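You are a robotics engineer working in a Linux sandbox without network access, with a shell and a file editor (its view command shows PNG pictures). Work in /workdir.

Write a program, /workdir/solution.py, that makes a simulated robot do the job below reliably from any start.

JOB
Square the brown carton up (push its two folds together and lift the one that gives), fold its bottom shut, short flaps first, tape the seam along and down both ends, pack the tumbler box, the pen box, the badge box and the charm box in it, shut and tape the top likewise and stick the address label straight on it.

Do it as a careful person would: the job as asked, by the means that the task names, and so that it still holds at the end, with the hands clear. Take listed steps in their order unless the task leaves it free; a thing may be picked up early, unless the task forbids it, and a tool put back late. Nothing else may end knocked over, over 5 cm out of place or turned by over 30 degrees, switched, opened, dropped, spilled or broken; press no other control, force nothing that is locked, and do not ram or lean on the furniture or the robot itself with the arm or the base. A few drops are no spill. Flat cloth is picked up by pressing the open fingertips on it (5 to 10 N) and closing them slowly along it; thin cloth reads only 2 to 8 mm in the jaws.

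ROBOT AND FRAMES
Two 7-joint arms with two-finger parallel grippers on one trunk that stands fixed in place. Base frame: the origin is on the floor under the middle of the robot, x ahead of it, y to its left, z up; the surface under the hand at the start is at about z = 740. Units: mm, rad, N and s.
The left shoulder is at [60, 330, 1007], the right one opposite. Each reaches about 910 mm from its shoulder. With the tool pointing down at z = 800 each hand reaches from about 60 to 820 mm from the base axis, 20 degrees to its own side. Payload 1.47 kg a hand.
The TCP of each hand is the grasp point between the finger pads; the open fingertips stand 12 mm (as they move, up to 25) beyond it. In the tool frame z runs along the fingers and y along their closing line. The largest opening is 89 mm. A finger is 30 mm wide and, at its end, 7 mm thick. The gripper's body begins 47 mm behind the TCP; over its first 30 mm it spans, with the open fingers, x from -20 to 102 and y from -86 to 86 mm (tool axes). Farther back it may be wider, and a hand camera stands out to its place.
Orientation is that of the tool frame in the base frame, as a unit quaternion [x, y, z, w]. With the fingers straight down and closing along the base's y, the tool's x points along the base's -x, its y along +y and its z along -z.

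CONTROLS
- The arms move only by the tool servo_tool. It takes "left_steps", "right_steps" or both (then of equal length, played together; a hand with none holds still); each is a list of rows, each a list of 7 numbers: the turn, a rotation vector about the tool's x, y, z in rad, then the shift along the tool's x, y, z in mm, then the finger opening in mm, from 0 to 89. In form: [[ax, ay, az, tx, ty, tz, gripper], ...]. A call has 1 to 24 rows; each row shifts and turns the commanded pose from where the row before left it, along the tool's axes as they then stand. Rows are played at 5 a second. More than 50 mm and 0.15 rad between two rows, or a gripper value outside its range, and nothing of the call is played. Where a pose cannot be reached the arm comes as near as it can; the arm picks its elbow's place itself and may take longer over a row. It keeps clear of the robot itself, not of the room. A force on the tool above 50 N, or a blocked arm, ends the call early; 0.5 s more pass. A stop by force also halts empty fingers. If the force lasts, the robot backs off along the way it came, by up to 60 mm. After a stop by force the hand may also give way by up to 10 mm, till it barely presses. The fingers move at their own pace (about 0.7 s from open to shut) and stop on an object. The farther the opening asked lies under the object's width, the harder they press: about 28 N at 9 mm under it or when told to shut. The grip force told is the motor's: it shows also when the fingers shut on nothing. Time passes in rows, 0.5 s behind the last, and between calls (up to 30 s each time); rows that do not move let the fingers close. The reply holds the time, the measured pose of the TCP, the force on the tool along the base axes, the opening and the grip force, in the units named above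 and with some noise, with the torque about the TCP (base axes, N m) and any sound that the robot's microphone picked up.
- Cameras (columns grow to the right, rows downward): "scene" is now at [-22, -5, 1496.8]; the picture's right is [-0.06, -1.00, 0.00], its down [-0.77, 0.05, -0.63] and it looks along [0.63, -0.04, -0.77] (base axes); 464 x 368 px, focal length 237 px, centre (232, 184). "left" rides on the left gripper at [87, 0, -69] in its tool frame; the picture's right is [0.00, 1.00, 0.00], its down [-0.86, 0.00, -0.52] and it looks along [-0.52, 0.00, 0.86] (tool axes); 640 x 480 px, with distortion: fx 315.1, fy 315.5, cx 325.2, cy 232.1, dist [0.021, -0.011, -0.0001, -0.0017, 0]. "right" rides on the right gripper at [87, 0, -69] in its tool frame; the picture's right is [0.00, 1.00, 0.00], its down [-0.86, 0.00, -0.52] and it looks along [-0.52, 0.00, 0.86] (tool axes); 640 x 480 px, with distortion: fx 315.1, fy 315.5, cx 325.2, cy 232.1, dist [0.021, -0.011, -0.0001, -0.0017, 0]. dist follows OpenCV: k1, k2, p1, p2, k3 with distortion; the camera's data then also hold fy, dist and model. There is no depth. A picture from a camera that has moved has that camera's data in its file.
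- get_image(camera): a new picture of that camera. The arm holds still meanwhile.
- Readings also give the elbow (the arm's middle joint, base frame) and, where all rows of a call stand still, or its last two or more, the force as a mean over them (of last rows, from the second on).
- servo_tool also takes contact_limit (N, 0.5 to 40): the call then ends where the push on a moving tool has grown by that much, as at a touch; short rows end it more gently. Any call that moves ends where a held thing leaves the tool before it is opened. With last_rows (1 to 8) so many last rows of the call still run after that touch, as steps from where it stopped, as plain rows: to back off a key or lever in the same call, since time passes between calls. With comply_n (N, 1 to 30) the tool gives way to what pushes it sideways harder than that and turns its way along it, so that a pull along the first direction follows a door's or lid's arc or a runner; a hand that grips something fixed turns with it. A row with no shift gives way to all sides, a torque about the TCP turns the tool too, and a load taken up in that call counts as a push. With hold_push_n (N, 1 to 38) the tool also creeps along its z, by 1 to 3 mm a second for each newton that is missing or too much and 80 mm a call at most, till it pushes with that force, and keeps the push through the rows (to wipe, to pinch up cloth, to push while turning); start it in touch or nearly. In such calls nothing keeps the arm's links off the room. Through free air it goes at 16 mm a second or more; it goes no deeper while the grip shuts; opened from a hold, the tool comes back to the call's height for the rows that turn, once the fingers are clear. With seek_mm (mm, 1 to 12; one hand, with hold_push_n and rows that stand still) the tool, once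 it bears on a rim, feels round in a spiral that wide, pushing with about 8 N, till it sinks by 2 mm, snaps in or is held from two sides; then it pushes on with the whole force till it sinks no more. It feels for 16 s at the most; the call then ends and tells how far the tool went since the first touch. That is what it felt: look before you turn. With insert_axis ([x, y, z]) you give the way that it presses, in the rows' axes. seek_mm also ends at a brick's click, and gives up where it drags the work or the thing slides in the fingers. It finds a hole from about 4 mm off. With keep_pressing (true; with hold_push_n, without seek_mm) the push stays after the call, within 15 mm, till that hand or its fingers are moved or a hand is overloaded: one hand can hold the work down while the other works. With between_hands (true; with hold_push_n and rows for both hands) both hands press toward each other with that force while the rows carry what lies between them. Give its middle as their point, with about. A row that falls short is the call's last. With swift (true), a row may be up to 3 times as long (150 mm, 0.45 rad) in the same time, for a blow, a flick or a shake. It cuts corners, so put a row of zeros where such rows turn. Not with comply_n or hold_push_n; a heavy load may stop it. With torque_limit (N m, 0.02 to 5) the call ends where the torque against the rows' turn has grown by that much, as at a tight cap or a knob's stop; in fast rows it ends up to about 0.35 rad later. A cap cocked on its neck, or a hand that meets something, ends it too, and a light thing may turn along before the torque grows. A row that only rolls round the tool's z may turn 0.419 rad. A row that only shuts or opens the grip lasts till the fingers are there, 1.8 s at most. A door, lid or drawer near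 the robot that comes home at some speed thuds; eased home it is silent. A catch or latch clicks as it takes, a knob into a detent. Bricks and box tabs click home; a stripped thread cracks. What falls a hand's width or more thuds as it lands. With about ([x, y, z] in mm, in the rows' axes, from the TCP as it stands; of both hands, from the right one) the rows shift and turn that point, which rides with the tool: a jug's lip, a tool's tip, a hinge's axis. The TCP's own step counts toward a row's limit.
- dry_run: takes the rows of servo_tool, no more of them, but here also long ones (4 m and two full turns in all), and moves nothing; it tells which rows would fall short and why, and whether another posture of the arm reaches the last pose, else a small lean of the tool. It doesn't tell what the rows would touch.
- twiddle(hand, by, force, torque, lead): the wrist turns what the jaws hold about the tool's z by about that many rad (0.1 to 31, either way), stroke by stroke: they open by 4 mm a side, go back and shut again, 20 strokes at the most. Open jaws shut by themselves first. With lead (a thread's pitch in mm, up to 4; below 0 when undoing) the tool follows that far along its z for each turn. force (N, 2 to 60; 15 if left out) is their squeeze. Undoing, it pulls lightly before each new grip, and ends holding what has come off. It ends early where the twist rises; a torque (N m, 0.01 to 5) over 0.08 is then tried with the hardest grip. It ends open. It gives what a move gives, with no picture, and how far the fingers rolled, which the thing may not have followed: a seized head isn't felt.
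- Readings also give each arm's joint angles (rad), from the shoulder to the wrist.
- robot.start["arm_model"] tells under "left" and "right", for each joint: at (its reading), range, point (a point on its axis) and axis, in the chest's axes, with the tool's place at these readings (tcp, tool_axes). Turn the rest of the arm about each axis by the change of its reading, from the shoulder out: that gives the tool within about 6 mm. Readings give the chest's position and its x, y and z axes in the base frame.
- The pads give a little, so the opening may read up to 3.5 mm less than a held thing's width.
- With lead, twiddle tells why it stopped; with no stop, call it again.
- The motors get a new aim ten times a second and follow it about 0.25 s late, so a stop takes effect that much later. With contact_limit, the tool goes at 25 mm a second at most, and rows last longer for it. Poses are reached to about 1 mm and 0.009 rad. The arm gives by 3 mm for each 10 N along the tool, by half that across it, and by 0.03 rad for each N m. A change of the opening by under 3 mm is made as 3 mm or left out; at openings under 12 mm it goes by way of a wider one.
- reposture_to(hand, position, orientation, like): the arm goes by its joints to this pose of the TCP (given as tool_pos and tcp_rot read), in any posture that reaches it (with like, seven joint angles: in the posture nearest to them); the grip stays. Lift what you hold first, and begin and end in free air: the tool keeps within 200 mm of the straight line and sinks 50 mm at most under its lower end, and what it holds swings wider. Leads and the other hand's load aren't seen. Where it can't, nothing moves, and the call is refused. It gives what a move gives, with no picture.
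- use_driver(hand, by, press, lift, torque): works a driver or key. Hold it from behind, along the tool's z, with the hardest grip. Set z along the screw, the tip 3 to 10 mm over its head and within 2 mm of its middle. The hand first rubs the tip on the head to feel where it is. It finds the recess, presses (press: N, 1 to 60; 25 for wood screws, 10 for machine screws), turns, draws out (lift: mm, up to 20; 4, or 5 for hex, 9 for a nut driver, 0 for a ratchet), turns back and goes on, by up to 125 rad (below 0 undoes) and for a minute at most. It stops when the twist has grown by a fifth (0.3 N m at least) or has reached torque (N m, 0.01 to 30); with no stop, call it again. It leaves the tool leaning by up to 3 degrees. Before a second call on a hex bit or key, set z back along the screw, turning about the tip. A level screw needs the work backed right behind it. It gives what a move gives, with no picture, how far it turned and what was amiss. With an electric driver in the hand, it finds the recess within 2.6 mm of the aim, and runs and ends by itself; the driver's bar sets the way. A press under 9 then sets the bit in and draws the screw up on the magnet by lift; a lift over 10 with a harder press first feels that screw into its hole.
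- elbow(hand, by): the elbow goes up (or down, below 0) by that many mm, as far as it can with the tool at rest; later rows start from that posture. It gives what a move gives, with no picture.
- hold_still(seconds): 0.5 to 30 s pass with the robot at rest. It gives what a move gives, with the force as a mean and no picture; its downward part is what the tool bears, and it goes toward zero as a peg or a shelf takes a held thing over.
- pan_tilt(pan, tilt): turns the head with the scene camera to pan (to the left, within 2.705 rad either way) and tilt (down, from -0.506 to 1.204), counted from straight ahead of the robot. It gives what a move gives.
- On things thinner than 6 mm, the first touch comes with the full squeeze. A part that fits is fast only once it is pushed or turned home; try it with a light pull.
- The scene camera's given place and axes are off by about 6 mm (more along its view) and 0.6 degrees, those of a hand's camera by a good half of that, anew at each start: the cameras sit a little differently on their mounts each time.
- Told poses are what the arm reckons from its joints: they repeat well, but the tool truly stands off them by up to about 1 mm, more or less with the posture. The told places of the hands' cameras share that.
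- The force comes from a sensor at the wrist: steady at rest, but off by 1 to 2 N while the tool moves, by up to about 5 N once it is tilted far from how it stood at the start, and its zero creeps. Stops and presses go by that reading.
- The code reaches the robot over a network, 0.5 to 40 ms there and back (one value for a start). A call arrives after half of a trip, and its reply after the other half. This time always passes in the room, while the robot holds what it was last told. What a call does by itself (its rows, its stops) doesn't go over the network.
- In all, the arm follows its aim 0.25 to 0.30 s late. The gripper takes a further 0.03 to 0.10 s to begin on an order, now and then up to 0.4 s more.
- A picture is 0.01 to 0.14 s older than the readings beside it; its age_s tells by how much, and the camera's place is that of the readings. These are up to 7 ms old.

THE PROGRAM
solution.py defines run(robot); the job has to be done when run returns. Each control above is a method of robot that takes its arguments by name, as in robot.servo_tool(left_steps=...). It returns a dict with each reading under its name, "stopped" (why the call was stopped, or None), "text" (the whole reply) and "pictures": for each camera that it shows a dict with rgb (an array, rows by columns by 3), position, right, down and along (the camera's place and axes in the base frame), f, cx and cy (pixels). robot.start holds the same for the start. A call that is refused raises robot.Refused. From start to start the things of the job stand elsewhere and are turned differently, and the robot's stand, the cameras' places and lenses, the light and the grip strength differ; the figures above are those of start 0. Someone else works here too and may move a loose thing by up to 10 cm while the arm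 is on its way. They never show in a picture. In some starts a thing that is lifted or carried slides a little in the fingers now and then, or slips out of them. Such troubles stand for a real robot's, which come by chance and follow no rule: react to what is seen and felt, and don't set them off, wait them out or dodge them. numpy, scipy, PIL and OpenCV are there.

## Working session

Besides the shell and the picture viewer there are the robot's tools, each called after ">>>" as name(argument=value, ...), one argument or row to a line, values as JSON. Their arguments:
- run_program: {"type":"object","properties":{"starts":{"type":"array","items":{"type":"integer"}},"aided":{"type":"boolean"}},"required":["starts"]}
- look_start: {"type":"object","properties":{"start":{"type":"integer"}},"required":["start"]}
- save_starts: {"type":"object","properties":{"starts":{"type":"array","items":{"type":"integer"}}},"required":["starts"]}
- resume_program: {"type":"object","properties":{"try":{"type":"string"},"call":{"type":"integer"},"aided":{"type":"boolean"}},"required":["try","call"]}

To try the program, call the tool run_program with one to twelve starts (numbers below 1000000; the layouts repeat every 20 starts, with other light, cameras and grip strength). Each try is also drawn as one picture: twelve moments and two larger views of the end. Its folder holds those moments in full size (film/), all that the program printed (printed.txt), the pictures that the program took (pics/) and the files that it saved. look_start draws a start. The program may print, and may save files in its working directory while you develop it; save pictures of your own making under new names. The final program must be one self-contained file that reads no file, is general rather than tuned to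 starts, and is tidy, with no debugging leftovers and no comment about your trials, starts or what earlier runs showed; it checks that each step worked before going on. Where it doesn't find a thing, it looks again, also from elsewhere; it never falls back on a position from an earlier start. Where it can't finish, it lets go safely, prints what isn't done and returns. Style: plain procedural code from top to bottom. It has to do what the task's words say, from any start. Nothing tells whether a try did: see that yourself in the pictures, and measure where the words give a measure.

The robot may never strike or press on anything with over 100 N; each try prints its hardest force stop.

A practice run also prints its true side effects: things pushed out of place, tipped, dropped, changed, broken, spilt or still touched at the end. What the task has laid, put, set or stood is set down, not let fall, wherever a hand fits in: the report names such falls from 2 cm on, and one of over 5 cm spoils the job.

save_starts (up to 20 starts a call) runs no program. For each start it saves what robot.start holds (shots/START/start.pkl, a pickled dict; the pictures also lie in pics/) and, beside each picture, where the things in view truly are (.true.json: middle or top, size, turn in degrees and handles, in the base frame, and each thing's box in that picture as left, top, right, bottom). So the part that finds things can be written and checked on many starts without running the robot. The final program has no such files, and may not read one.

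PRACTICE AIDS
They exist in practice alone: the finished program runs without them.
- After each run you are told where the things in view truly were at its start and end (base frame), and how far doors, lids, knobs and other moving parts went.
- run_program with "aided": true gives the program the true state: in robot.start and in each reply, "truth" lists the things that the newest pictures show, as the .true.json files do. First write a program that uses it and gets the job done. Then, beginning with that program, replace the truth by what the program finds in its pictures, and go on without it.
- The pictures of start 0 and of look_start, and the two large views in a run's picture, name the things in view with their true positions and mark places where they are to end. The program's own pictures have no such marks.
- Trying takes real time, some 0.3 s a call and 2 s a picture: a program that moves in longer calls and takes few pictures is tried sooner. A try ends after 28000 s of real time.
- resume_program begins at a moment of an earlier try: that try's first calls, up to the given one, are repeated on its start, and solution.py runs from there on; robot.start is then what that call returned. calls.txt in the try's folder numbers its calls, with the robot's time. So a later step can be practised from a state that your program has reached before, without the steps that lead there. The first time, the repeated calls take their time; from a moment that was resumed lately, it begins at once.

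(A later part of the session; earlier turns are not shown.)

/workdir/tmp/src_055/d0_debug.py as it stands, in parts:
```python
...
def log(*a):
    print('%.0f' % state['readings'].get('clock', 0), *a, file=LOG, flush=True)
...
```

>>> run_program(
  starts=[100,101,104,105,107,110,114,116],
  aided=true,
)

```text
start 100: the program ran to its end; ended at 506 s after 298 calls; force stops 0; side effects: oc gun on the floor; picture: runs/056_start100/film.png
truly, at the start (base frame, mm): brown carton middle [440.0, -160.0, 742.0], turned -90.0 degrees; tumbler box middle [538.0, 242.0, 768.0], turned -148.0 degrees; brown carton inside top [395.0, -160.0, 828.0], turned -90.0 degrees; pen box middle [388.0, 87.0, 752.0], turned -77.0 degrees; badge box middle [618.0, -77.0, 755.0], turned 21.0 degrees; charm box middle [511.0, 8.0, 752.0], turned 122.0 degrees; address label middle [650.0, 75.0, 830.0], turned -90.0 degrees; brown carton left wall middle [440.0, -125.0, 749.0], turned to 2.0 degrees (shut 90.0, open 0.0); brown carton left bottom flap middle [350.0, -125.0, 749.0], turned to 0.0 degrees (shut 90.0, open 0.0); brown carton front bottom flap middle [346.0, -160.0, 742.0], turned to 0.0 degrees (shut 90.0, open 0.0); brown carton back wall middle [440.0, -330.0, 752.0], turned to 178.0 degrees (shut 90.0, open 0.0); brown carton back bottom flap middle [346.0, -330.0, 752.0], turned to 0.0 degrees (shut 90.0, open 0.0); brown carton left top flap middle [530.0, -125.0, 749.0], turned to 0.0 degrees (shut 90.0, open 0.0); brown carton front top flap middle [534.0, -160.0, 742.0], turned to 0.0 degrees (shut 90.0, open 0.0); brown carton back top flap middle [534.0, -330.0, 752.0], turned to 0.0 degrees (shut 90.0, open 0.0); label block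 middle [650.0, 75.0, 785.0], turned -90.0 degrees
truly, at the end (base frame, mm): brown carton middle [441.0, -162.0, 742.0], turned -90.0 degrees; tumbler box middle [538.0, 242.0, 768.0], turned -148.0 degrees; brown carton inside top [396.0, -162.0, 828.0], turned -90.0 degrees; pen box middle [388.0, 87.0, 752.0], turned -77.0 degrees; badge box middle [618.0, -77.0, 755.0], turned 21.0 degrees; charm box middle [511.0, 8.0, 752.0], turned 122.0 degrees; address label middle [650.0, 75.0, 830.0], turned -90.0 degrees; brown carton right bottom flap middle [352.0, -368.0, 745.0], turned to -0.0 degrees (shut 90.0, open 0.0); brown carton right wall middle [442.0, -367.0, 745.0], turned to 2.0 degrees (shut 90.0, open 0.0); brown carton back bottom flap middle [348.0, -333.0, 751.0], turned to 0.4 degrees (shut 90.0, open 0.0); brown carton back wall middle [442.0, -332.0, 752.0], turned to 178.0 degrees (shut 90.0, open 0.0); brown carton back top flap middle [536.0, -332.0, 751.0], turned to 0.4 degrees (shut 90.0, open 0.0)
truly, parts that move: brown carton left wall turns from 90 (shut) to 0 (open) degrees: 2 at the start, 2 to 2 on the way, 2 at the end; brown carton left bottom flap turns from 90 (shut) to 0 (open) degrees: 0 at the start, 0 to 0.3 on the way, 0.3 at the end; brown carton front bottom flap turns from 90 (shut) to 0 (open) degrees: 0 at the start, 0 to 0 on the way, 0 at the end; brown carton back wall turns from 90 (shut) to 0 (open) degrees: 178 at the start, 178 to 178 on the way, 178 at the end; brown carton back bottom flap turns from 90 (shut) to 0 (open) degrees: 0 at the start, 0 to 0.4 on the way, 0.4 at the end; brown carton left top flap turns from 90 (shut) to 0 (open) degrees: 0 at the start, -0.5 to 0 on the way, -0.5 at the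 end; brown carton front top flap turns from 90 (shut) to 0 (open) degrees: 0 at the start, 0 to 0.3 on the way, 0.3 at the end; brown carton back top flap turns from 90 (shut) to 0 (open) degrees: 0 at the start, 0 to 0.5 on the way, 0.4 at the end
home 0 205
the gun was not found

start 101: the program ran to its end; ended at 697 s after 404 calls; force stops 0; side effects: none; picture: runs/056_start101/film.png
truly, at the start (base frame, mm): brown carton middle [527.0, -199.0, 742.0], turned -64.0 degrees; tumbler box middle [748.0, 216.0, 768.0], turned 11.0 degrees; brown carton inside top [487.0, -218.0, 828.0], turned -64.0 degrees; pen box middle [584.0, 7.0, 752.0], turned -172.0 degrees; badge box middle [719.0, -64.0, 755.0], turned 0.0 degrees; charm box middle [506.0, 131.0, 752.0], turned 2.0 degrees; address label middle [731.0, 95.0, 830.0], turned -93.0 degrees; brown carton back wall middle [600.0, -352.0, 752.0], turned to 178.0 degrees (shut 90.0, open 0.0); brown carton back bottom flap middle [516.0, -393.0, 752.0], turned to 0.0 degrees (shut 90.0, open 0.0); brown carton back top flap middle [685.0, -312.0, 752.0], turned to 0.0 degrees (shut 90.0, open 0.0); brown carton front bottom flap middle [442.0, -240.0, 742.0], turned to 0.0 degrees (shut 90.0, open 0.0); brown carton left wall middle [512.0, -167.0, 749.0], turned to 2.0 degrees (shut 90.0, open 0.0); brown carton left bottom flap middle [431.0, -206.0, 749.0], turned to 0.0 degrees (shut 90.0, open 0.0); brown carton front top flap middle [612.0, -159.0, 742.0], turned to 0.0 degrees (shut 90.0, open 0.0); blue tape gun middle [609.0, -546.0, 769.0], turned 12.0 degrees; brown carton left top flap middle [593.0, -129.0, 749.0], turned to 0.0 degrees (shut 90.0, open 0.0)
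truly, at the end (base frame, mm): brown carton middle [521.0, -177.0, 742.0], turned -40.0 degrees; tumbler box middle [748.0, 216.0, 768.0], turned 11.0 degrees; brown carton inside top [493.0, -211.0, 828.0], turned -40.0 degrees; pen box middle [574.0, 34.0, 752.0], turned -165.0 degrees; badge box middle [719.0, -64.0, 755.0], turned 0.0 degrees; charm box middle [506.0, 131.0, 752.0], turned 2.0 degrees; address label middle [731.0, 95.0, 830.0], turned -93.0 degrees; blue tape gun middle [619.0, -546.0, 769.0], turned 13.0 degrees; brown carton back bottom flap middle [592.0, -358.0, 751.0], turned to 0.4 degrees (shut 90.0, open 0.0)
truly, parts that move: brown carton back wall turns from 90 (shut) to 0 (open) degrees: 178 at the start, 178 to 178 on the way, 178 at the end; brown carton back bottom flap turns from 90 (shut) to 0 (open) degrees: 0 at the start, -0.6 to 0.4 on the way, 0.4 at the end; brown carton back top flap turns from 90 (shut) to 0 (open) degrees: 0 at the start, 0 to 0.2 on the way, 0.2 at the end; brown carton front bottom flap turns from 90 (shut) to 0 (open) degrees: 0 at the start, 0 to 0.6 on the way, 0.5 at the end; brown carton left wall turns from 90 (shut) to 0 (open) degrees: 2 at the start, 2 to 2 on the way, 2 at the end; brown carton left bottom flap turns from 90 (shut) to 0 (open) degrees: 0 at the start, -0.4 to 0 on the way, -0.3 at the end; brown carton front top flap turns from 90 (shut) to 0 (open) degrees: 0 at the start, 0 to 0 on the way, -0 at the end; brown carton left top flap turns from 90 (shut) to 0 (open) degrees: 0 at the start, 0 to 0 on the way, 0 at the end
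home 0 246
home 1 494
home 2 690

start 104: the program ran to its end; ended at 380 s after 200 calls; force stops 0; side effects: none; picture: runs/056_start104/film.png
truly, at the start (base frame, mm): brown carton middle [556.0, -238.0, 742.0], turned -100.0 degrees; tumbler box middle [509.0, 186.0, 768.0], turned 118.0 degrees; brown carton inside top [512.0, -230.0, 828.0], turned -100.0 degrees; pen box middle [490.0, -43.0, 752.0], turned -174.0 degrees; badge box middle [646.0, 131.0, 755.0], turned -60.0 degrees; charm box middle [632.0, 43.0, 752.0], turned -25.0 degrees; address label middle [750.0, 25.0, 830.0], turned -90.0 degrees; brown carton left bottom flap middle [474.0, -187.0, 749.0], turned to 0.0 degrees (shut 90.0, open 0.0); brown carton front bottom flap middle [463.0, -221.0, 742.0], turned to 0.0 degrees (shut 90.0, open 0.0); label block middle [750.0, 25.0, 785.0], turned -90.0 degrees; brown carton left wall middle [562.0, -204.0, 749.0], turned to 2.0 degrees (shut 90.0, open 0.0); brown carton back bottom flap middle [433.0, -388.0, 752.0], turned to 0.0 degrees (shut 90.0, open 0.0)
truly, at the end (base frame, mm): brown carton middle [567.0, -189.0, 756.0], turned -113.0 degrees; tumbler box middle [509.0, 186.0, 768.0], turned 118.0 degrees; brown carton inside top [526.0, -178.0, 844.0], turned -113.0 degrees; pen box middle [490.0, -43.0, 752.0], turned -174.0 degrees; badge box middle [646.0, 131.0, 755.0], turned -60.0 degrees; charm box middle [632.0, 43.0, 752.0], turned -25.0 degrees; address label middle [750.0, 25.0, 830.0], turned -90.0 degrees; blue tape gun middle [408.0, -598.0, 781.0], turned 11.0 degrees; brown carton right bottom flap middle [404.0, -343.0, 749.0], turned to -0.2 degrees (shut 90.0, open 0.0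); brown carton right wall middle [487.0, -378.0, 746.0], turned to 2.0 degrees (shut 90.0, open 0.0); brown carton back bottom flap middle [415.0, -310.0, 758.0], turned to 0.5 degrees (shut 90.0, open 0.0); brown carton back wall middle [501.0, -346.0, 755.0], turned to 178.0 degrees (shut 90.0, open 0.0); brown carton right top flap middle [570.0, -413.0, 745.0], turned to 0.9 degrees (shut 90.0, open 0.0); brown carton back top flap middle [587.0, -383.0, 753.0], turned to -0.6 degrees (shut 90.0, open 0.0)
truly, parts that move: brown carton left bottom flap turns from 90 (shut) to 0 (open) degrees: 0 at the start, -0.1 to 0 on the way, -0.1 at the end; brown carton front bottom flap turns from 90 (shut) to 0 (open) degrees: 0 at the start, 0 to 0.4 on the way, 0.4 at the end; brown carton left wall turns from 90 (shut) to 0 (open) degrees: 2 at the start, 2 to 2 on the way, 2 at the end; brown carton back bottom flap turns from 90 (shut) to 0 (open) degrees: 0 at the start, 0 to 0.5 on the way, 0.5 at the end; brown carton back wall turns from 90 (shut) to 0 (open) degrees: 178 at the start, 178 to 178 on the way, 178 at the end; brown carton back top flap turns from 90 (shut) to 0 (open) degrees: 0 at the start, -0.6 to 0.2 on the way, -0.6 at the end; brown carton right wall turns from 90 (shut) to 0 (open) degrees: 2 at the start, 2 to 2 on the way, 2 at the end; brown carton right top flap turns from 90 (shut) to 0 (open) degrees: -0 at the start, -0 to 0.9 on the way, 0.9 at the end
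home 0 192
the gun was not found

start 105: the program ran to its end; ended at 273 s after 160 calls; force stops 0; side effects: none; picture: runs/056_start105/film.png
truly, at the start (base frame, mm): brown carton middle [455.0, -76.0, 742.0], turned -118.0 degrees; tumbler box middle [501.0, 340.0, 768.0], turned -20.0 degrees; brown carton inside top [416.0, -55.0, 828.0], turned -118.0 degrees; pen box middle [405.0, 222.0, 752.0], turned 21.0 degrees; badge box middle [619.0, 63.0, 755.0], turned 91.0 degrees; charm box middle [675.0, 208.0, 752.0], turned -177.0 degrees; address label middle [571.0, 189.0, 830.0], turned -78.0 degrees; brown carton back wall middle [374.0, -226.0, 752.0], turned to 178.0 degrees (shut 90.0, open 0.0); brown carton back top flap middle [457.0, -271.0, 752.0], turned to 0.0 degrees (shut 90.0, open 0.0); brown carton left wall middle [471.0, -46.0, 749.0], turned to 2.0 degrees (shut 90.0, open 0.0); brown carton front top flap middle [537.0, -121.0, 742.0], turned to 0.0 degrees (shut 90.0, open 0.0); brown carton left top flap middle [551.0, -88.0, 749.0], turned to 0.0 degrees (shut 90.0, open 0.0); brown carton back bottom flap middle [291.0, -181.0, 752.0], turned to 0.0 degrees (shut 90.0, open 0.0); brown carton front bottom flap middle [372.0, -32.0, 742.0], turned to 0.0 degrees (shut 90.0, open 0.0); brown carton left bottom flap middle [392.0, -3.0, 749.0], turned to 0.0 degrees (shut 90.0, open 0.0); label block middle [571.0, 189.0, 785.0], turned -78.0 degrees
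truly, at the end (base frame, mm): brown carton middle [455.0, -76.0, 742.0], turned -118.0 degrees; tumbler box middle [501.0, 340.0, 768.0], turned -20.0 degrees; brown carton inside top [416.0, -55.0, 828.0], turned -118.0 degrees; pen box middle [405.0, 222.0, 752.0], turned 21.0 degrees; badge box middle [619.0, 63.0, 755.0], turned 91.0 degrees; charm box middle [675.0, 208.0, 752.0], turned -177.0 degrees; address label middle [571.0, 189.0, 830.0], turned -78.0 degrees; blue tape gun middle [306.0, -633.0, 769.0], turned -67.0 degrees; brown carton back top flap middle [457.0, -271.0, 752.0], turned to 0.0 degrees (shut 90.0, open 0.0); label block middle [571.0, 189.0, 785.0], turned -78.0 degrees; brown carton back wall middle [374.0, -226.0, 752.0], turned to 178.0 degrees (shut 90.0, open 0.0)
truly, parts that move: brown carton back wall turns from 90 (shut) to 0 (open) degrees: 178 at the start, 178 to 178 on the way, 178 at the end; brown carton back top flap turns from 90 (shut) to 0 (open) degrees: 0 at the start, 0 to 0 on the way, 0 at the end; brown carton left wall turns from 90 (shut) to 0 (open) degrees: 2 at the start, 2 to 2 on the way, 2 at the end; brown carton front top flap turns from 90 (shut) to 0 (open) degrees: 0 at the start, 0 to 0 on the way, 0 at the end; brown carton left top flap turns from 90 (shut) to 0 (open) degrees: 0 at the start, 0 to 0 on the way, 0 at the end; brown carton back bottom flap turns from 90 (shut) to 0 (open) degrees: 0 at the start, 0 to 0 on the way, 0 at the end; brown carton front bottom flap turns from 90 (shut) to 0 (open) degrees: 0 at the start, 0 to 0 on the way, 0 at the end; brown carton left bottom flap turns from 90 (shut) to 0 (open) degrees: 0 at the start, 0 to 0 on the way, 0 at the end
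the tape gun could not be picked up

start 107: the program ran to its end; ended at 436 s after 220 calls; force stops 0; side effects: none; picture: runs/056_start107/film.png
truly, at the start (base frame, mm): brown carton middle [540.0, -160.0, 742.0], turned -90.0 degrees; tumbler box middle [571.0, 279.0, 768.0], turned -54.0 degrees; brown carton inside top [495.0, -160.0, 828.0], turned -90.0 degrees; pen box middle [565.0, 22.0, 752.0], turned -1.0 degrees; badge box middle [488.0, 102.0, 755.0], turned -109.0 degrees; charm box middle [739.0, -48.0, 752.0], turned -139.0 degrees; address label middle [750.0, 75.0, 830.0], turned -90.0 degrees; brown carton front bottom flap middle [446.0, -160.0, 742.0], turned to 0.0 degrees (shut 90.0, open 0.0); brown carton left bottom flap middle [450.0, -125.0, 749.0], turned to 0.0 degrees (shut 90.0, open 0.0); brown carton back bottom flap middle [446.0, -330.0, 752.0], turned to 0.0 degrees (shut 90.0, open 0.0); brown carton left wall middle [540.0, -125.0, 749.0], turned to 2.0 degrees (shut 90.0, open 0.0); brown carton back wall middle [540.0, -330.0, 752.0], turned to 178.0 degrees (shut 90.0, open 0.0); brown carton left top flap middle [630.0, -125.0, 749.0], turned to 0.0 degrees (shut 90.0, open 0.0); brown carton front top flap middle [634.0, -160.0, 742.0], turned to 0.0 degrees (shut 90.0, open 0.0); brown carton back top flap middle [634.0, -330.0, 752.0], turned to 0.0 degrees (shut 90.0, open 0.0); label block middle [750.0, 75.0, 785.0], turned -90.0 degrees
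truly, at the end (base frame, mm): brown carton middle [708.0, -153.0, 761.0], turned 178.0 degrees; tumbler box middle [571.0, 279.0, 768.0], turned -54.0 degrees; brown carton inside top [703.0, -113.0, 850.0], turned 178.0 degrees; pen box middle [565.0, 22.0, 752.0], turned -1.0 degrees; badge box middle [488.0, 102.0, 755.0], turned -109.0 degrees; charm box middle [739.0, -48.0, 752.0], turned -140.0 degrees; address label middle [750.0, 75.0, 830.0], turned -90.0 degrees; blue tape gun middle [580.0, -596.0, 769.0], turned 11.0 degrees
truly, parts that move: brown carton front bottom flap turns from 90 (shut) to 0 (open) degrees: 0 at the start, 0 to 0 on the way, 0 at the end; brown carton left bottom flap turns from 90 (shut) to 0 (open) degrees: 0 at the start, 0 to 0 on the way, 0 at the end; brown carton back bottom flap turns from 90 (shut) to 0 (open) degrees: 0 at the start, -0.7 to 0 on the way, -0.4 at the end; brown carton left wall turns from 90 (shut) to 0 (open) degrees: 2 at the start, 2 to 2 on the way, 2 at the end; brown carton back wall turns from 90 (shut) to 0 (open) degrees: 178 at the start, 178 to 178 on the way, 178 at the end; brown carton left top flap turns from 90 (shut) to 0 (open) degrees: 0 at the start, -0.9 to 0 on the way, -0.9 at the end; brown carton front top flap turns from 90 (shut) to 0 (open) degrees: 0 at the start, 0 to 1.2 on the way, 1.2 at the end; brown carton back top flap turns from 90 (shut) to 0 (open) degrees: 0 at the start, -0.8 to 0 on the way, -0.8 at the end
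home 0 129
home 1 265
home 2 428

start 110: the program ran to its end; ended at 532 s after 329 calls; force stops 0; side effects: none; picture: runs/056_start110/film.png
truly, at the start (base frame, mm): brown carton middle [500.0, -134.0, 742.0], turned -100.0 degrees; tumbler box middle [620.0, 163.0, 768.0], turned -74.0 degrees; brown carton inside top [456.0, -126.0, 828.0], turned -100.0 degrees; pen box middle [493.0, 39.0, 752.0], turned 174.0 degrees; badge box middle [476.0, 167.0, 755.0], turned 29.0 degrees; charm box middle [406.0, 255.0, 752.0], turned 162.0 degrees; address label middle [740.0, 105.0, 830.0], turned -107.0 degrees; brown carton left bottom flap middle [417.0, -84.0, 749.0], turned to 0.0 degrees (shut 90.0, open 0.0); brown carton front bottom flap middle [407.0, -118.0, 742.0], turned to 0.0 degrees (shut 90.0, open 0.0); brown carton left wall middle [505.0, -99.0, 749.0], turned to 2.0 degrees (shut 90.0, open 0.0); brown carton left top flap middle [594.0, -114.0, 749.0], turned to 0.0 degrees (shut 90.0, open 0.0); brown carton back bottom flap middle [378.0, -285.0, 752.0], turned to 0.0 degrees (shut 90.0, open 0.0); brown carton front top flap middle [592.0, -150.0, 742.0], turned to 0.0 degrees (shut 90.0, open 0.0); brown carton back wall middle [471.0, -301.0, 752.0], turned to 178.0 degrees (shut 90.0, open 0.0); brown carton back top flap middle [563.0, -317.0, 752.0], turned to 0.0 degrees (shut 90.0, open 0.0); label block middle [740.0, 105.0, 785.0], turned -107.0 degrees
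truly, at the end (base frame, mm): brown carton middle [457.0, -138.0, 742.0], turned -91.0 degrees; tumbler box middle [620.0, 163.0, 768.0], turned -74.0 degrees; brown carton inside top [413.0, -137.0, 829.0], turned -91.0 degrees; pen box middle [493.0, 39.0, 752.0], turned 174.0 degrees; badge box middle [476.0, 167.0, 755.0], turned 29.0 degrees; charm box middle [406.0, 255.0, 752.0], turned 162.0 degrees; address label middle [740.0, 105.0, 830.0], turned -107.0 degrees; brown carton right bottom flap middle [365.0, -342.0, 745.0], turned to 1.0 degrees (shut 90.0, open 0.0); brown carton back bottom flap middle [361.0, -307.0, 752.0], turned to -0.7 degrees (shut 90.0, open 0.0); brown carton right wall middle [455.0, -343.0, 745.0], turned to 2.0 degrees (shut 90.0, open 0.0); brown carton back wall middle [455.0, -308.0, 752.0], turned to 178.0 degrees (shut 90.0, open 0.0); blue tape gun middle [680.0, -554.0, 769.0], turned 136.0 degrees; brown carton back top flap middle [549.0, -309.0, 751.0], turned to 0.6 degrees (shut 90.0, open 0.0)
truly, parts that move: brown carton left bottom flap turns from 90 (shut) to 0 (open) degrees: 0 at the start, 0 to 0 on the way, 0 at the end; brown carton front bottom flap turns from 90 (shut) to 0 (open) degrees: 0 at the start, 0 to 1 on the way, 1 at the end; brown carton left wall turns from 90 (shut) to 0 (open) degrees: 2 at the start, 2 to 2 on the way, 2 at the end; brown carton left top flap turns from 90 (shut) to 0 (open) degrees: 0 at the start, -0.8 to 0 on the way, -0.8 at the end; brown carton back bottom flap turns from 90 (shut) to 0 (open) degrees: 0 at the start, -0.7 to 0 on the way, -0.7 at the end; brown carton front top flap turns from 90 (shut) to 0 (open) degrees: 0 at the start, 0 to 0.8 on the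 way, 0.8 at the end; brown carton back wall turns from 90 (shut) to 0 (open) degrees: 178 at the start, 178 to 178 on the way, 178 at the end; brown carton back top flap turns from 90 (shut) to 0 (open) degrees: 0 at the start, 0 to 0.6 on the way, 0.6 at the end
home 0 350
the tape gun could not be picked up

start 114: the program ran to its end; ended at 109 s after 72 calls; force stops 0; side effects: oc gun on the floor; picture: runs/056_start114/film.png
truly, at the start (base frame, mm): brown carton middle [606.0, -194.0, 742.0], turned -78.0 degrees; tumbler box middle [556.0, 203.0, 768.0], turned -163.0 degrees; brown carton inside top [562.0, -203.0, 828.0], turned -78.0 degrees; pen box middle [615.0, 22.0, 752.0], turned -1.0 degrees; badge box middle [474.0, 50.0, 755.0], turned 110.0 degrees; charm box middle [748.0, 191.0, 752.0], turned -9.0 degrees; address label middle [800.0, 75.0, 830.0], turned -90.0 degrees; brown carton left bottom flap middle [510.0, -178.0, 749.0], turned to 0.0 degrees (shut 90.0, open 0.0); brown carton front bottom flap middle [514.0, -214.0, 742.0], turned to 0.0 degrees (shut 90.0, open 0.0); brown carton left wall middle [599.0, -160.0, 749.0], turned to 2.0 degrees (shut 90.0, open 0.0); brown carton back bottom flap middle [549.0, -380.0, 752.0], turned to 0.0 degrees (shut 90.0, open 0.0); brown carton left top flap middle [687.0, -141.0, 749.0], turned to 0.0 degrees (shut 90.0, open 0.0); brown carton front top flap middle [698.0, -175.0, 742.0], turned to 0.0 degrees (shut 90.0, open 0.0); brown carton back wall middle [641.0, -361.0, 752.0], turned to 178.0 degrees (shut 90.0, open 0.0); label block middle [800.0, 75.0, 785.0], turned -90.0 degrees; brown carton back top flap middle [733.0, -341.0, 752.0], turned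 to 0.0 degrees (shut 90.0, open 0.0)
truly, at the end (base frame, mm): brown carton middle [601.0, -169.0, 742.0], turned -68.0 degrees; tumbler box middle [556.0, 203.0, 768.0], turned -163.0 degrees; brown carton inside top [560.0, -185.0, 828.0], turned -68.0 degrees; pen box middle [615.0, 22.0, 752.0], turned -1.0 degrees; badge box middle [474.0, 50.0, 755.0], turned 110.0 degrees; charm box middle [748.0, 191.0, 752.0], turned -9.0 degrees; address label middle [800.0, 75.0, 830.0], turned -90.0 degrees; brown carton back bottom flap middle [577.0, -361.0, 752.0], turned to -0.5 degrees (shut 90.0, open 0.0)
truly, parts that move: brown carton left bottom flap turns from 90 (shut) to 0 (open) degrees: 0 at the start, -0.3 to 0 on the way, -0.3 at the end; brown carton front bottom flap turns from 90 (shut) to 0 (open) degrees: 0 at the start, 0 to 0.4 on the way, 0.4 at the end; brown carton left wall turns from 90 (shut) to 0 (open) degrees: 2 at the start, 2 to 2 on the way, 2 at the end; brown carton back bottom flap turns from 90 (shut) to 0 (open) degrees: 0 at the start, -0.5 to 0 on the way, -0.5 at the end; brown carton left top flap turns from 90 (shut) to 0 (open) degrees: 0 at the start, -0.8 to 0 on the way, -0.8 at the end; brown carton front top flap turns from 90 (shut) to 0 (open) degrees: 0 at the start, 0 to 0.4 on the way, 0.4 at the end; brown carton back wall turns from 90 (shut) to 0 (open) degrees: 178 at the start, 178 to 178 on the way, 178 at the end; brown carton back top flap turns from 90 (shut) to 0 (open) degrees: 0 at the start, -0.1 to 0 on the way, -0.1 at the end
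the gun was not found
the gun was not found
the gun was not found

start 116: the program ran to its end; ended at 107 s after 72 calls; force stops 0; side effects: oc gun on the floor; picture: runs/056_start116/film.png
truly, at the start (base frame, mm): brown carton middle [531.0, -226.0, 742.0], turned -91.0 degrees; tumbler box middle [559.0, 215.0, 768.0], turned 29.0 degrees; brown carton inside top [486.0, -225.0, 828.0], turned -91.0 degrees; pen box middle [436.0, 18.0, 752.0], turned -93.0 degrees; badge box middle [570.0, -39.0, 755.0], turned 84.0 degrees; charm box middle [715.0, -77.0, 752.0], turned 153.0 degrees; address label middle [703.0, 60.0, 830.0], turned -94.0 degrees; brown carton front bottom flap middle [437.0, -223.0, 742.0], turned to 0.0 degrees (shut 90.0, open 0.0); brown carton back bottom flap middle [433.0, -393.0, 752.0], turned to 0.0 degrees (shut 90.0, open 0.0); brown carton left bottom flap middle [442.0, -188.0, 749.0], turned to 0.0 degrees (shut 90.0, open 0.0); label block middle [703.0, 60.0, 785.0], turned -94.0 degrees; brown carton back wall middle [527.0, -395.0, 752.0], turned to 178.0 degrees (shut 90.0, open 0.0); brown carton left wall middle [532.0, -190.0, 749.0], turned to 2.0 degrees (shut 90.0, open 0.0); brown carton left top flap middle [622.0, -193.0, 749.0], turned to 0.0 degrees (shut 90.0, open 0.0); brown carton front top flap middle [625.0, -228.0, 742.0], turned to 0.0 degrees (shut 90.0, open 0.0); brown carton back top flap middle [621.0, -398.0, 752.0], turned to 0.0 degrees (shut 90.0, open 0.0)
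truly, at the end (base frame, mm): brown carton middle [542.0, -220.0, 742.0], turned -91.0 degrees; tumbler box middle [559.0, 215.0, 768.0], turned 29.0 degrees; brown carton inside top [497.0, -218.0, 829.0], turned -91.0 degrees; pen box middle [436.0, 18.0, 752.0], turned -93.0 degrees; badge box middle [570.0, -39.0, 755.0], turned 84.0 degrees; charm box middle [715.0, -77.0, 752.0], turned 153.0 degrees; address label middle [703.0, 60.0, 830.0], turned -94.0 degrees; brown carton back bottom flap middle [444.0, -387.0, 751.0], turned to 0.5 degrees (shut 90.0, open 0.0); brown carton back wall middle [537.0, -389.0, 752.0], turned to 178.0 degrees (shut 90.0, open 0.0); brown carton back top flap middle [631.0, -392.0, 752.0], turned to -0.2 degrees (shut 90.0, open 0.0)
truly, parts that move: brown carton front bottom flap turns from 90 (shut) to 0 (open) degrees: 0 at the start, 0 to 0.5 on the way, 0.5 at the end; brown carton back bottom flap turns from 90 (shut) to 0 (open) degrees: 0 at the start, 0 to 0.5 on the way, 0.5 at the end; brown carton left bottom flap turns from 90 (shut) to 0 (open) degrees: 0 at the start, -0.5 to 0 on the way, -0.5 at the end; brown carton back wall turns from 90 (shut) to 0 (open) degrees: 178 at the start, 178 to 178 on the way, 178 at the end; brown carton left wall turns from 90 (shut) to 0 (open) degrees: 2 at the start, 2 to 2 on the way, 2 at the end; brown carton left top flap turns from 90 (shut) to 0 (open) degrees: 0 at the start, -0.8 to 0 on the way, -0.8 at the end; brown carton front top flap turns from 90 (shut) to 0 (open) degrees: 0 at the start, 0 to 0.6 on the way, 0.6 at the end; brown carton back top flap turns from 90 (shut) to 0 (open) degrees: 0 at the start, -0.2 to 0 on the way, -0.2 at the end
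the gun was not found
the gun was not found
the gun was not found
```

```bash
cd /workdir; cat > dev/gl.py <<'E'
import sys,re
for d in sys.argv[1:]:
    print('===',d); out=[]; last=None
    for l in open('/workdir/runs/%s/log.txt'%d):
        if 'SPOT' in l and ' gun ' in l:
            m=re.search(r'(v\d+) gun (.*?) ?true \[(.*)\] (\S+)',l)
            last=('%s %s | T %s %s'%(m[1],re.sub(r'\s+',' ',m[2]),m[3].replace('.0',''),m[4]) if m else l.strip()[:60])
        elif re.search(r'DROP|RAISED (tip|turn_gun|slide|flip)|== (tip_gun|turn_gun|flip_gun|slide|lay_gun|let_go)',l):
            if last: print('     ',last); last=None
            print(l.strip()[:110])
E
python3 dev/gl.py 056_start{100,101,104,105,107,110,114,116}
```

```text
=== 056_start100
      v03 [ 479.3 -593.4] 10.7 form 0 clear | T 474, -591, 769 10.0
34 DROP
      v07 [ 436.9 -661.8] 179.3 form 2 clear | T 518, -664, 786 -2.0
45 == tip_gun_over
45 == slide gun 8
      v09 [ 441.7 -692.1] -20.0 form 2 clear | T 519, -720, 786 -20.0
58 == tip_gun_over
58 == slide gun 8
      v11 [ 437.8 -724.3] 141.8 form 2 clear | T 502, -776, 786 -39.0
71 == tip_gun_over
71 == slide gun 8
      v12 [ 455.9 -806.5] 322.6 form 1 clear | T 448, -804, 767 -38.0
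87 == turn_gun_round
100 == flip_gun -1 40
      v14 [ 467.7 -598.1] 87.6 form 2 clear | T 469, -684, 789 -89.0
151 == tip_gun_over
151 == slide gun 8
      v15 [ 378.7 -677.4] 256.1 form 0 clear | T 380, -675, 769 -105.0
182 == lay_gun_down
      v18 [ 486.4 -596.4] 11.1 form 0 clear | T 480, -594, 769 11.0
234 DROP
      v22 [ 675.4 -645.7] 221.4 form 1 clear | T 673, -641, 767 -139.0
247 == turn_gun_round
      v24 [ 509.9 -613.7] 0.8 form 1 clear | T 505, -618, 767 0.0
287 == turn_gun_round
299 == flip_gun -1 40
      v27 [ 390.2 -558.5] 382.8 form 1 clear | T 388, -563, 767 22.0
352 == turn_gun_round
364 == flip_gun -1 40
      v30 [ 441.8 -649.3] 345.4 form 1 clear | T 436, -652, 767 -16.0
413 == turn_gun_round
427 == flip_gun -1 40
      498 SPOT v39 gun None
498 == let_go
=== 056_start101
      v03 [ 614. -548.5] 13.1 form 0 clear | T 609, -546, 769 12.0
34 DROP
      v07 [ 504. -595.5] -70.0 form 2 clear | T 471, -516, 789 111.0
47 == tip_gun_over
47 == slide gun 8
      v08 [ 406. -543.8] 113.9 form 1 clear | T 409, -544, 767 113.0
56 == turn_gun_round
66 == flip_gun -1 15
      v11 [ 456. -534.8] -2.3 form 1 clear | T 454, -537, 767 -3.0
139 == turn_gun_round
158 == flip_gun -1 40
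      v14 [ 478.2 -743.1] 303.0 form 0 clear | T 478, -737, 769 -57.0
227 == lay_gun_down
      v17 [ 618.2 -552.8] 13.9 form 0 clear | T 613, -550, 769 13.0
276 DROP
      v21 [ 680.6 -597.2] -14.0 form 2 clear | T 596, -577, 789 167.0
289 == tip_gun_over
289 == slide gun 8
      v22 [ 583.3 -629.7] 170.0 form 1 clear | T 585, -624, 767 169.0
301 == turn_gun_round
      v24 [ 621.6 -617. ] 1.3 form 1 clear | T 619, -621, 767 1.0
338 == turn_gun_round
351 == flip_gun -1 40
      v27 [ 550.6 -615.4] 95.4 form 2 clear | T 555, -700, 789 -86.0
402 == tip_gun_over
402 == slide gun 8
      v28 [ 507.6 -710.1] 263.5 form 0 clear | T 510, -706, 769 -97.0
434 == lay_gun_down
      v31 [ 632.5 -586.3] 4.6 form 0 clear | T 628, -583, 769 4.0
475 == lay_gun_down
      v34 [ 621.3 -550.5] 13.5 form 0 clear | T 616, -548, 769 13.0
517 DROP
      v38 [ 514.5 -665.3] 170.0 form 1 clear | T 515, -661, 768 169.0
530 == turn_gun_round
      v40 [ 607. -614.1] 1.1 form 1 clear | T 603, -618, 767 1.0
568 == turn_gun_round
581 == flip_gun -1 40
      v43 [ 481.7 -605.8] 123.7 form 2 clear | T 528, -676, 789 -56.0
632 == tip_gun_over
632 == slide gun 8
      v44 [ 464.5 -715.7] 295.2 form 0 clear | T 464, -711, 769 -65.0
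662 == lay_gun_down
      v46 [ 624.3 -549.4] 13.2 form 0 clear | T 619, -546, 769 13.0
690 == let_go
=== 056_start104
      v03 [ 574.4 -646.3] 10.9 form 0 clear | T 574, -641, 769 10.0
36 DROP
      v07 [ 386.9 -424.2] 336.9 form 1 clear | T 388, -423, 776 -23.0
49 == turn_gun_round
62 == flip_gun -1 15
      v10 [ 851.2 -679.9] 82.9 form 0 clear | T 851, -679, 769 82.0
109 == turn_gun_round
109 == slide gun 10
      v11 [ 696.9 -640.5] 81.0 form 0 clear | T 696, -640, 769 81.0
128 == turn_gun_round
      v13 [ 621.1 -627.5] 0.2 form 0 clear | T 621, -622, 769 0.0
172 == lay_gun_down
      v16 [ 576.7 -651.6] 11.1 form 0 clear | T 576, -647, 769 10.0
223 DROP
      v20 [ 663.6 -609.2] 152.8 form 2 clear | T 591, -567, 789 153.0
236 == tip_gun_over
236 == slide gun 8
      v21 [ 566. -610.7] 154.6 form 1 clear | T 572, -605, 767 154.0
246 == turn_gun_round
      v23 [ 623.8 -619.6] 0.8 form 1 clear | T 625, -620, 767 0.0
284 == turn_gun_round
297 == flip_gun -1 40
      v34 None | T 408, -598, 781 11.0
373 == let_go
=== 056_start105
      v03 [ 478.6 -444. ] 35.1 form 0 clear | T 476, -442, 769 35.0
34 DROP
      v07 [ 395.1 -576.1] 132.3 form 1 clear | T 400, -575, 767 132.0
47 == turn_gun_round
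57 == flip_gun -1 15
      v10 [ 318.4 -521.6] 122.1 form 2 clear | T 367, -593, 789 -58.0
120 == tip_gun_over
120 == slide gun 8
      v21 [ 302.7 -636.5] 293.5 form 0 clear | T 306, -633, 769 -67.0
265 == let_go
=== 056_start107
      v03 [ 577.3 -596.4] 10.5 form 0 clear | T 574, -591, 769 10.0
34 DROP
      v09 [ 459.6 -779.5] 104.6 form 2 clear | T 436, -696, 789 105.0
50 == tip_gun_over
50 == slide gun 8
      v10 [ 495.5 -681.8] 100.1 form 0 clear | T 492, -683, 769 100.0
61 == turn_gun_round
      v12 [ 619.6 -619.1] 0.4 form 0 clear | T 616, -614, 769 0.0
109 == lay_gun_down
      v15 [ 582.9 -598.7] 371.6 form 0 clear | T 579, -594, 769 11.0
158 DROP
      v18 [ 604.8 -583.4] 134.0 form 0 clear | T 605, -584, 771 133.0
168 == turn_gun_round
      v20 [ 628.5 -621.8] 0.9 form 0 clear | T 625, -617, 769 0.0
219 == lay_gun_down
      v23 [ 609.3 -630.8] 6.7 form 0 clear | T 605, -626, 769 6.0
249 == lay_gun_down
      v26 [ 582.1 -599.9] 10.7 form 0 clear | T 579, -596, 769 10.0
287 DROP
      v30 [ 473.1 -650.2] 147.7 form 1 clear | T 476, -646, 768 147.0
300 == turn_gun_round
      v32 [ 617.5 -615.7] 361.2 form 1 clear | T 615, -618, 767 0.0
337 == turn_gun_round
350 == flip_gun -1 40
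      v34 [ 645.1 -622.3] 0.2 form 0 clear | T 642, -617, 769 0.0
408 == lay_gun_down
      v36 [ 583.6 -599.5] 371.5 form 0 clear | T 580, -596, 769 11.0
428 == let_go
=== 056_start110
      v03 [ 586.9 -526.7] 21.2 form 0 clear | T 582, -530, 769 20.0
38 DROP
      v07 [ 336.2 -620. ] 165.3 form 1 clear | T 333, -623, 767 165.0
52 == turn_gun_round
64 == flip_gun -1 15
      v10 [ 650.9 -544.8] 83.8 form 2 clear | T 658, -468, 786 83.0
140 == tip_gun_over
140 == slide gun 8
      v12 [ 677.3 -545.5] 67.1 form 2 clear | T 710, -473, 786 66.0
152 == tip_gun_over
152 == slide gun 8
      v14 [ 710.6 -473.5] 85.8 form 1 clear | T 714, -480, 767 85.0
168 == turn_gun_round
180 == flip_gun -1 15
      v17 [ 826. -510.2] 315.5 form 1 clear | T 822, -518, 767 -45.0
241 == turn_gun_round
241 == slide gun 10
      v18 [ 678.9 -543.8] 322.6 form 1 clear | T 674, -551, 767 -38.0
256 == turn_gun_round
266 == flip_gun 1 40
      v20 [ 523.9 -568.7] 0.8 form 0 clear | T 519, -571, 769 0.0
332 == lay_gun_down
      v23 [ 594.6 -521.8] 21.5 form 0 clear | T 589, -526, 769 21.0
381 DROP
      v27 [ 699.2 -653. ] 141.0 form 2 clear | T 632, -604, 789 141.0
392 == tip_gun_over
392 == slide gun 8
      v28 [ 680.7 -543.9] 136.5 form 0 clear | T 680, -554, 769 136.0
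403 == turn_gun_round
      v30 [ 680.6 -544. ] 136.5 form 0 clear | T 680, -554, 769 136.0
419 == turn_gun_round
      v32 [ 680.8 -544. ] 136.5 form 0 clear | T 680, -554, 769 136.0
432 == turn_gun_round
      v34 [ 681.1 -545. ] 136.7 form 0 clear | T 680, -554, 769 136.0
445 == turn_gun_round
      v36 [ 681.4 -544.7] 136.7 form 0 clear | T 680, -554, 769 136.0
472 == turn_gun_round
      v38 [ 681.7 -544.9] 136.3 form 0 clear | T 680, -554, 769 136.0
498 == turn_gun_round
      v40 [ 681.6 -544.7] 136.5 form 0 clear | T 680, -554, 769 136.0
513 == turn_gun_round
524 == let_go
=== 056_start114
      v03 [ 628.2 -594.8] 10.3 form 0 clear | T 624, -591, 769 10.0
33 DROP
      103 SPOT v28 gun None
103 == let_go
=== 056_start116
      v03 [ 594.4 -607.3] 21.2 form 0 clear | T 591, -604, 769 21.0
34 DROP
      101 SPOT v28 gun None
101 == let_go
```

```bash
cd /workdir; awk '/== flip_gun/{n++} n==2' runs/056_start100/log.txt | head -42 | cut -c1-190; echo; awk '/== flip_gun/{n++} n==1' runs/056_start107/log.txt | head -32 | cut -c1-190;  echo; awk '$1>=403 && $1<=432' runs/056_start110/log.txt | cut -c1-220
```

```text
299 == flip_gun -1 40
306 flip_gun<turn_gun_round r [ 382 -600 1079] F[ 0.8  0.6 -4.4] w22.0 g28  
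314 travel<flip_gun r [ 642 -637 1072] F[ 1.7  1.3 -4.4] w22.0 g27  
316 flip_gun<turn_gun_round r [ 642 -637 1022] F[ 1.9  1.2 -4.5] w22.0 g28  
319 flip_gun<turn_gun_round r [ 593 -637 1013] F[ 1.8  1.3 -4.2] w22.0 g28  
322 flip_gun<turn_gun_round r [ 554 -637 1003] F[ 1.6  1.1 -3.7] w22.0 g28  STOP stopped in row 5 (right hand): the force on the tool changed by as much as was asked; the commanded pose now 
323 flip_gun<turn_gun_round r [ 534 -637 1006] F[ 1.5  1.3 -4.4] w22.0 g28  
324 flip_gun<turn_gun_round r [ 528 -636 1004] F[ 1.2  1.3 -0.7] w22.0 g28  STOP stopped in row 2 (right hand): the force on the tool changed by as much as was asked; the commanded pose now 
325 flip_gun<turn_gun_round r [ 510 -636 1005] F[ 1.5  1.1 -2.7] w22.0 g28  
326 flip_gun<turn_gun_round r [ 510 -636 1005] F[ 1.7  1.5 -0.8] w22.0 g28  STOP stopped in row 2 (right hand): the force on the tool changed by as much as was asked; the commanded pose now 
328 flip_gun<turn_gun_round r [ 489 -636 1007] F[ 1.6  1.3 -4.1] w22.0 g28  
329 flip_gun<turn_gun_round r [ 489 -636 1006] F[ 1.1  1.3 -0.2] w22.0 g28  STOP stopped in row 2 (right hand): the force on the tool changed by as much as was asked; the commanded pose now 
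330 flip_gun<turn_gun_round r [ 469 -637 1008] F[ 1.7  1.1 -3.9] w22.0 g28  
331 flip_gun<turn_gun_round r [ 468 -637 1007] F[1.3 1.  0.2] w22.0 g28  STOP stopped in row 2 (right hand): the force on the tool changed by as much as was asked; the commanded pose now l
333 flip_gun<turn_gun_round r [ 449 -636 1008] F[ 1.7  1.2 -4.2] w22.0 g28  
334 flip_gun<turn_gun_round r [ 448 -636 1007] F[0.8 1.3 0.1] w22.0 g28  STOP stopped in row 2 (right hand): the force on the tool changed by as much as was asked; the commanded pose now l
335 flip_gun<turn_gun_round r [ 441 -638 1005] F[ 1.4  0.8 -3.8] w22.0 g28  STOP stopped in row 2 (right hand): the force on the tool changed by as much as was asked; the commanded pose now 
336 flip_gun<turn_gun_round r [ 434 -637 1002] F[ 1.3  1.3 -0.5] w22.0 g28  STOP stopped in row 2 (right hand): the force on the tool changed by as much as was asked; the commanded pose now 
338 flip_gun<turn_gun_round r [ 432 -637 1000] F[ 1.5  0.8 -4.2] w22.0 g28  STOP stopped in row 2 (right hand): the force on the tool changed by as much as was asked; the commanded pose now 
339 flip_gun<turn_gun_round r [ 426 -638  997] F[ 1.6  0.8 -0.8] w22.0 g28  STOP stopped in row 2 (right hand): the force on the tool changed by as much as was asked; the commanded pose now 
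340 flip_gun<turn_gun_round r [ 425 -638  996] F[ 1.4  0.9 -4.3] w22.0 g28  STOP stopped in row 2 (right hand): the force on the tool changed by as much as was asked; the commanded pose now 
341 flip_gun<turn_gun_round r [ 421 -638  994] F[ 1.   0.8 -1.1] w22.0 g28  STOP stopped in row 2 (right hand): the force on the tool changed by as much as was asked; the commanded pose now 
343 set_jaws<release r [ 422 -638  992] F[1.4 1.  0. ] w55.7  
346 back_off<turn_gun_round r [ 326 -636 1044] F[1.5 1.2 0. ] w55.7  
348 travel<look r [ 465 -592 1029] F[0.5 1.2 0.3] w88.9  
348 SPOT v26 gun [ 394.  -559.9] 24.3 form 1 UNCLEAR true [388.0, -563.0, 767.0] 22.0
352 travel<look r [ 354 -531 1030] F[0.1 0.7 0.2] w88.9  
352 SPOT v27 gun [ 390.2 -558.5] 382.8 form 1 clear true [388.0, -563.0, 767.0] 22.0
352 == turn_gun_round
358 travel<turn_gun_round r [ 215 -614  858] F[ 0.8  0.5 -0.5] w55.7  
360 turn_gun_round<take_gun r [ 237 -604  808] F[ 0.7  0.6 -0.2] w55.7  
362 turn_gun_round<take_gun r [ 264 -592  772] F[ 0.8  0.6 -0.4] w55.7  
364 set_jaws<turn_gun_round r [ 264 -593  773] F[ 0.8  0.  -0.2] w22.0  

350 == flip_gun -1 40
357 flip_gun<turn_gun_round r [ 486 -599 1079] F[ 0.2  0.1 -4.2] w22.0 g28  
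363 travel<flip_gun r [ 757 -635 1069] F[ 0.1  0.1 -3.9] w22.0 g28  
366 flip_gun<turn_gun_round r [ 757 -635 1018] F[ 0.   0.1 -3.7] w22.0 g28  
369 flip_gun<turn_gun_round r [ 709 -636 1010] F[ 0.  -0.1 -3.7] w22.0 g28  
372 flip_gun<turn_gun_round r [ 664 -636  992] F[ 0.1  0.  -4.1] w22.0 g28  
374 flip_gun<turn_gun_round r [ 622 -636  970] F[-0.2  0.1  0. ] w22.0 g28  
377 flip_gun<turn_gun_round r [ 585 -635  938] F[0.5 0.4 0.1] w22.0 g28  
380 flip_gun<turn_gun_round r [ 555 -635  902] F[-0.1  0.   1.1] w22.0 g28  
382 flip_gun<turn_gun_round r [ 532 -635  861] F[ 0.6 -0.1  0.6] w22.0 g28  
384 flip_gun<turn_gun_round r [ 517 -635  819] F[ 0.4 -0.5  0.6] w22.0 g28  
386 flip_gun<turn_gun_round r [ 511 -634  791] F[-0.1 -0.3 -0.6] w22.0 g27  STOP stopped in row 4 (right hand): the force on the tool changed by as much as was asked; the commanded pose now 
388 set_jaws<release r [ 511 -634  791] F[0.1 0.1 0.3] w55.5  
390 back_off<turn_gun_round r [ 462 -634  888] F[-0.1 -0.1  0.3] w55.5  
392 travel<look r [ 586 -597 1029] F[-0.6  0.  -0.1] w88.8  
392 SPOT v34 gun [ 645.1 -622.3] 0.2 form 0 clear true [642.0, -617.0, 769.0] 0.0
398 SWING right [ 1.5 -0.3 -1.9  1.9 -0.4  0.8  0.3] [-0.7 -0.4  0.   2.5  0.9  0.6  1.8] True
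400 travel<take_gun r [ 586 -639  912] F[0.  0.2 0. ] w55.5  
401 take_gun<keep_gun_at_home r [ 586 -640  827] F[-0.1  0.1  0.1] w55.5  
404 take_gun<keep_gun_at_home r [ 600 -639  772] F[-1.  -0.1  0.4] w55.5  
406 set_jaws<take_gun r [ 600 -639  773] F[0.2 1.5 0.8] w22.0  
408 take_gun<keep_gun_at_home r [ 600 -639  822] F[ 0.   0.  -4.1] w22.0  
408 == lay_gun_down
409 SWING right [-0.6  0.5  0.1  2.   1.5  0.3  1.2] [-0.7 -0.4  0.   2.5  0.9  0.6  1.8] True
412 travel<lay_gun_down r [ 536 -620 1001] F[-0.2  0.5 -4.1] w22.0 g28  
413 lay_gun_down<keep_gun_at_home r [ 538 -620  835] F[ 0.2  0.  -3.7] w22.0 g28  
413 == lower right
417 lower<lay_gun_down r [ 537 -620  786] F[ 0.   0.1 -3.8] w22.0 g28  
420 lower<lay_gun_down r [ 538 -621  773] F[ 0.2  0.1 -2.4] w22.0 g28  STOP stopped in row 12 (right hand): the force on the tool changed by as much as was asked; the commanded pose now 
420    -> lower 0.2
421 set_jaws<release r [ 538 -620  773] F[0.1 0.3 0.1] w55.5 g0  
422 back_off<lay_gun_down r [ 524 -623  788] F[ 0.  -0.1  0. ] w55.5  

403 travel<look r [ 609 -503 1031] F[-0.2  0.5 -0.8] w88.7  
403 SPOT v28 gun [ 680.7 -543.9] 136.5 form 0 clear true [680.0, -554.0, 769.0] 136.0
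403 == turn_gun_round
411 change_posture<change_posture r [ 759 -596  882] F[ 0.1  0.1 -0.3] w56.0  
411 POSTURE right [ 1.5 -0.9 -1.4  1.9 -1.1  1.2  0.7] [-0.1  1.2 -0.7  0.7  0.6  1.3  0.2] 
412 turn_gun_round<take_gun r [ 770 -604  820] F[0.7 0.2 0.3] w56.0  
414 turn_gun_round<take_gun r [ 770 -607  806] F[ 0.   0.4 -0.2] w56.0  STOP the right arm fell short
414    joints [[-0.25, 1.41, -0.66, 0.35, 0.6, 1.29, 0.31]] [array([ 776.3, -612.4,  773. ])] 6]
415 set_jaws<release r [ 770 -606  806] F[-0.2  0.1 -0.4] w56.0  
417 back_off<turn_gun_round r [ 755 -594  914] F[ 0.1  0.2 -0.2] w56.0  
419 travel<look r [ 631 -528 1032] F[-0.1  0.2 -0.3] w88.7  
419 SPOT v30 gun [ 680.6 -544. ] 136.5 form 0 clear true [680.0, -554.0, 769.0] 136.0
419 == turn_gun_round
424 travel<turn_gun_round r [ 759 -596  883] F[-0.1  0.4 -0.5] w56.0  
426 turn_gun_round<take_gun r [ 770 -606  819] F[ 0.  -0.2 -0.6] w56.0  
428 turn_gun_round<take_gun r [ 770 -607  818] F[ 0.1  0.2 -0.1] w56.0  STOP the right arm fell short
428    joints [[-0.26, 1.36, -0.48, 0.38, 0.41, 1.28, 0.34]] [array([ 777.3, -613.1,  773. ])] 6]
428 set_jaws<release r [ 770 -607  818] F[-0.1  0.3 -0.1] w56.0  
430 back_off<turn_gun_round r [ 755 -594  925] F[-0.1  0.2 -0.4] w56.0  
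432 travel<look r [ 631 -527 1032] F[-0.2 -0.2 -0.1] w88.7  
432 SPOT v32 gun [ 680.8 -544. ] 136.5 form 0 clear true [680.0, -554.0, 769.0] 136.0
432 == turn_gun_round
```

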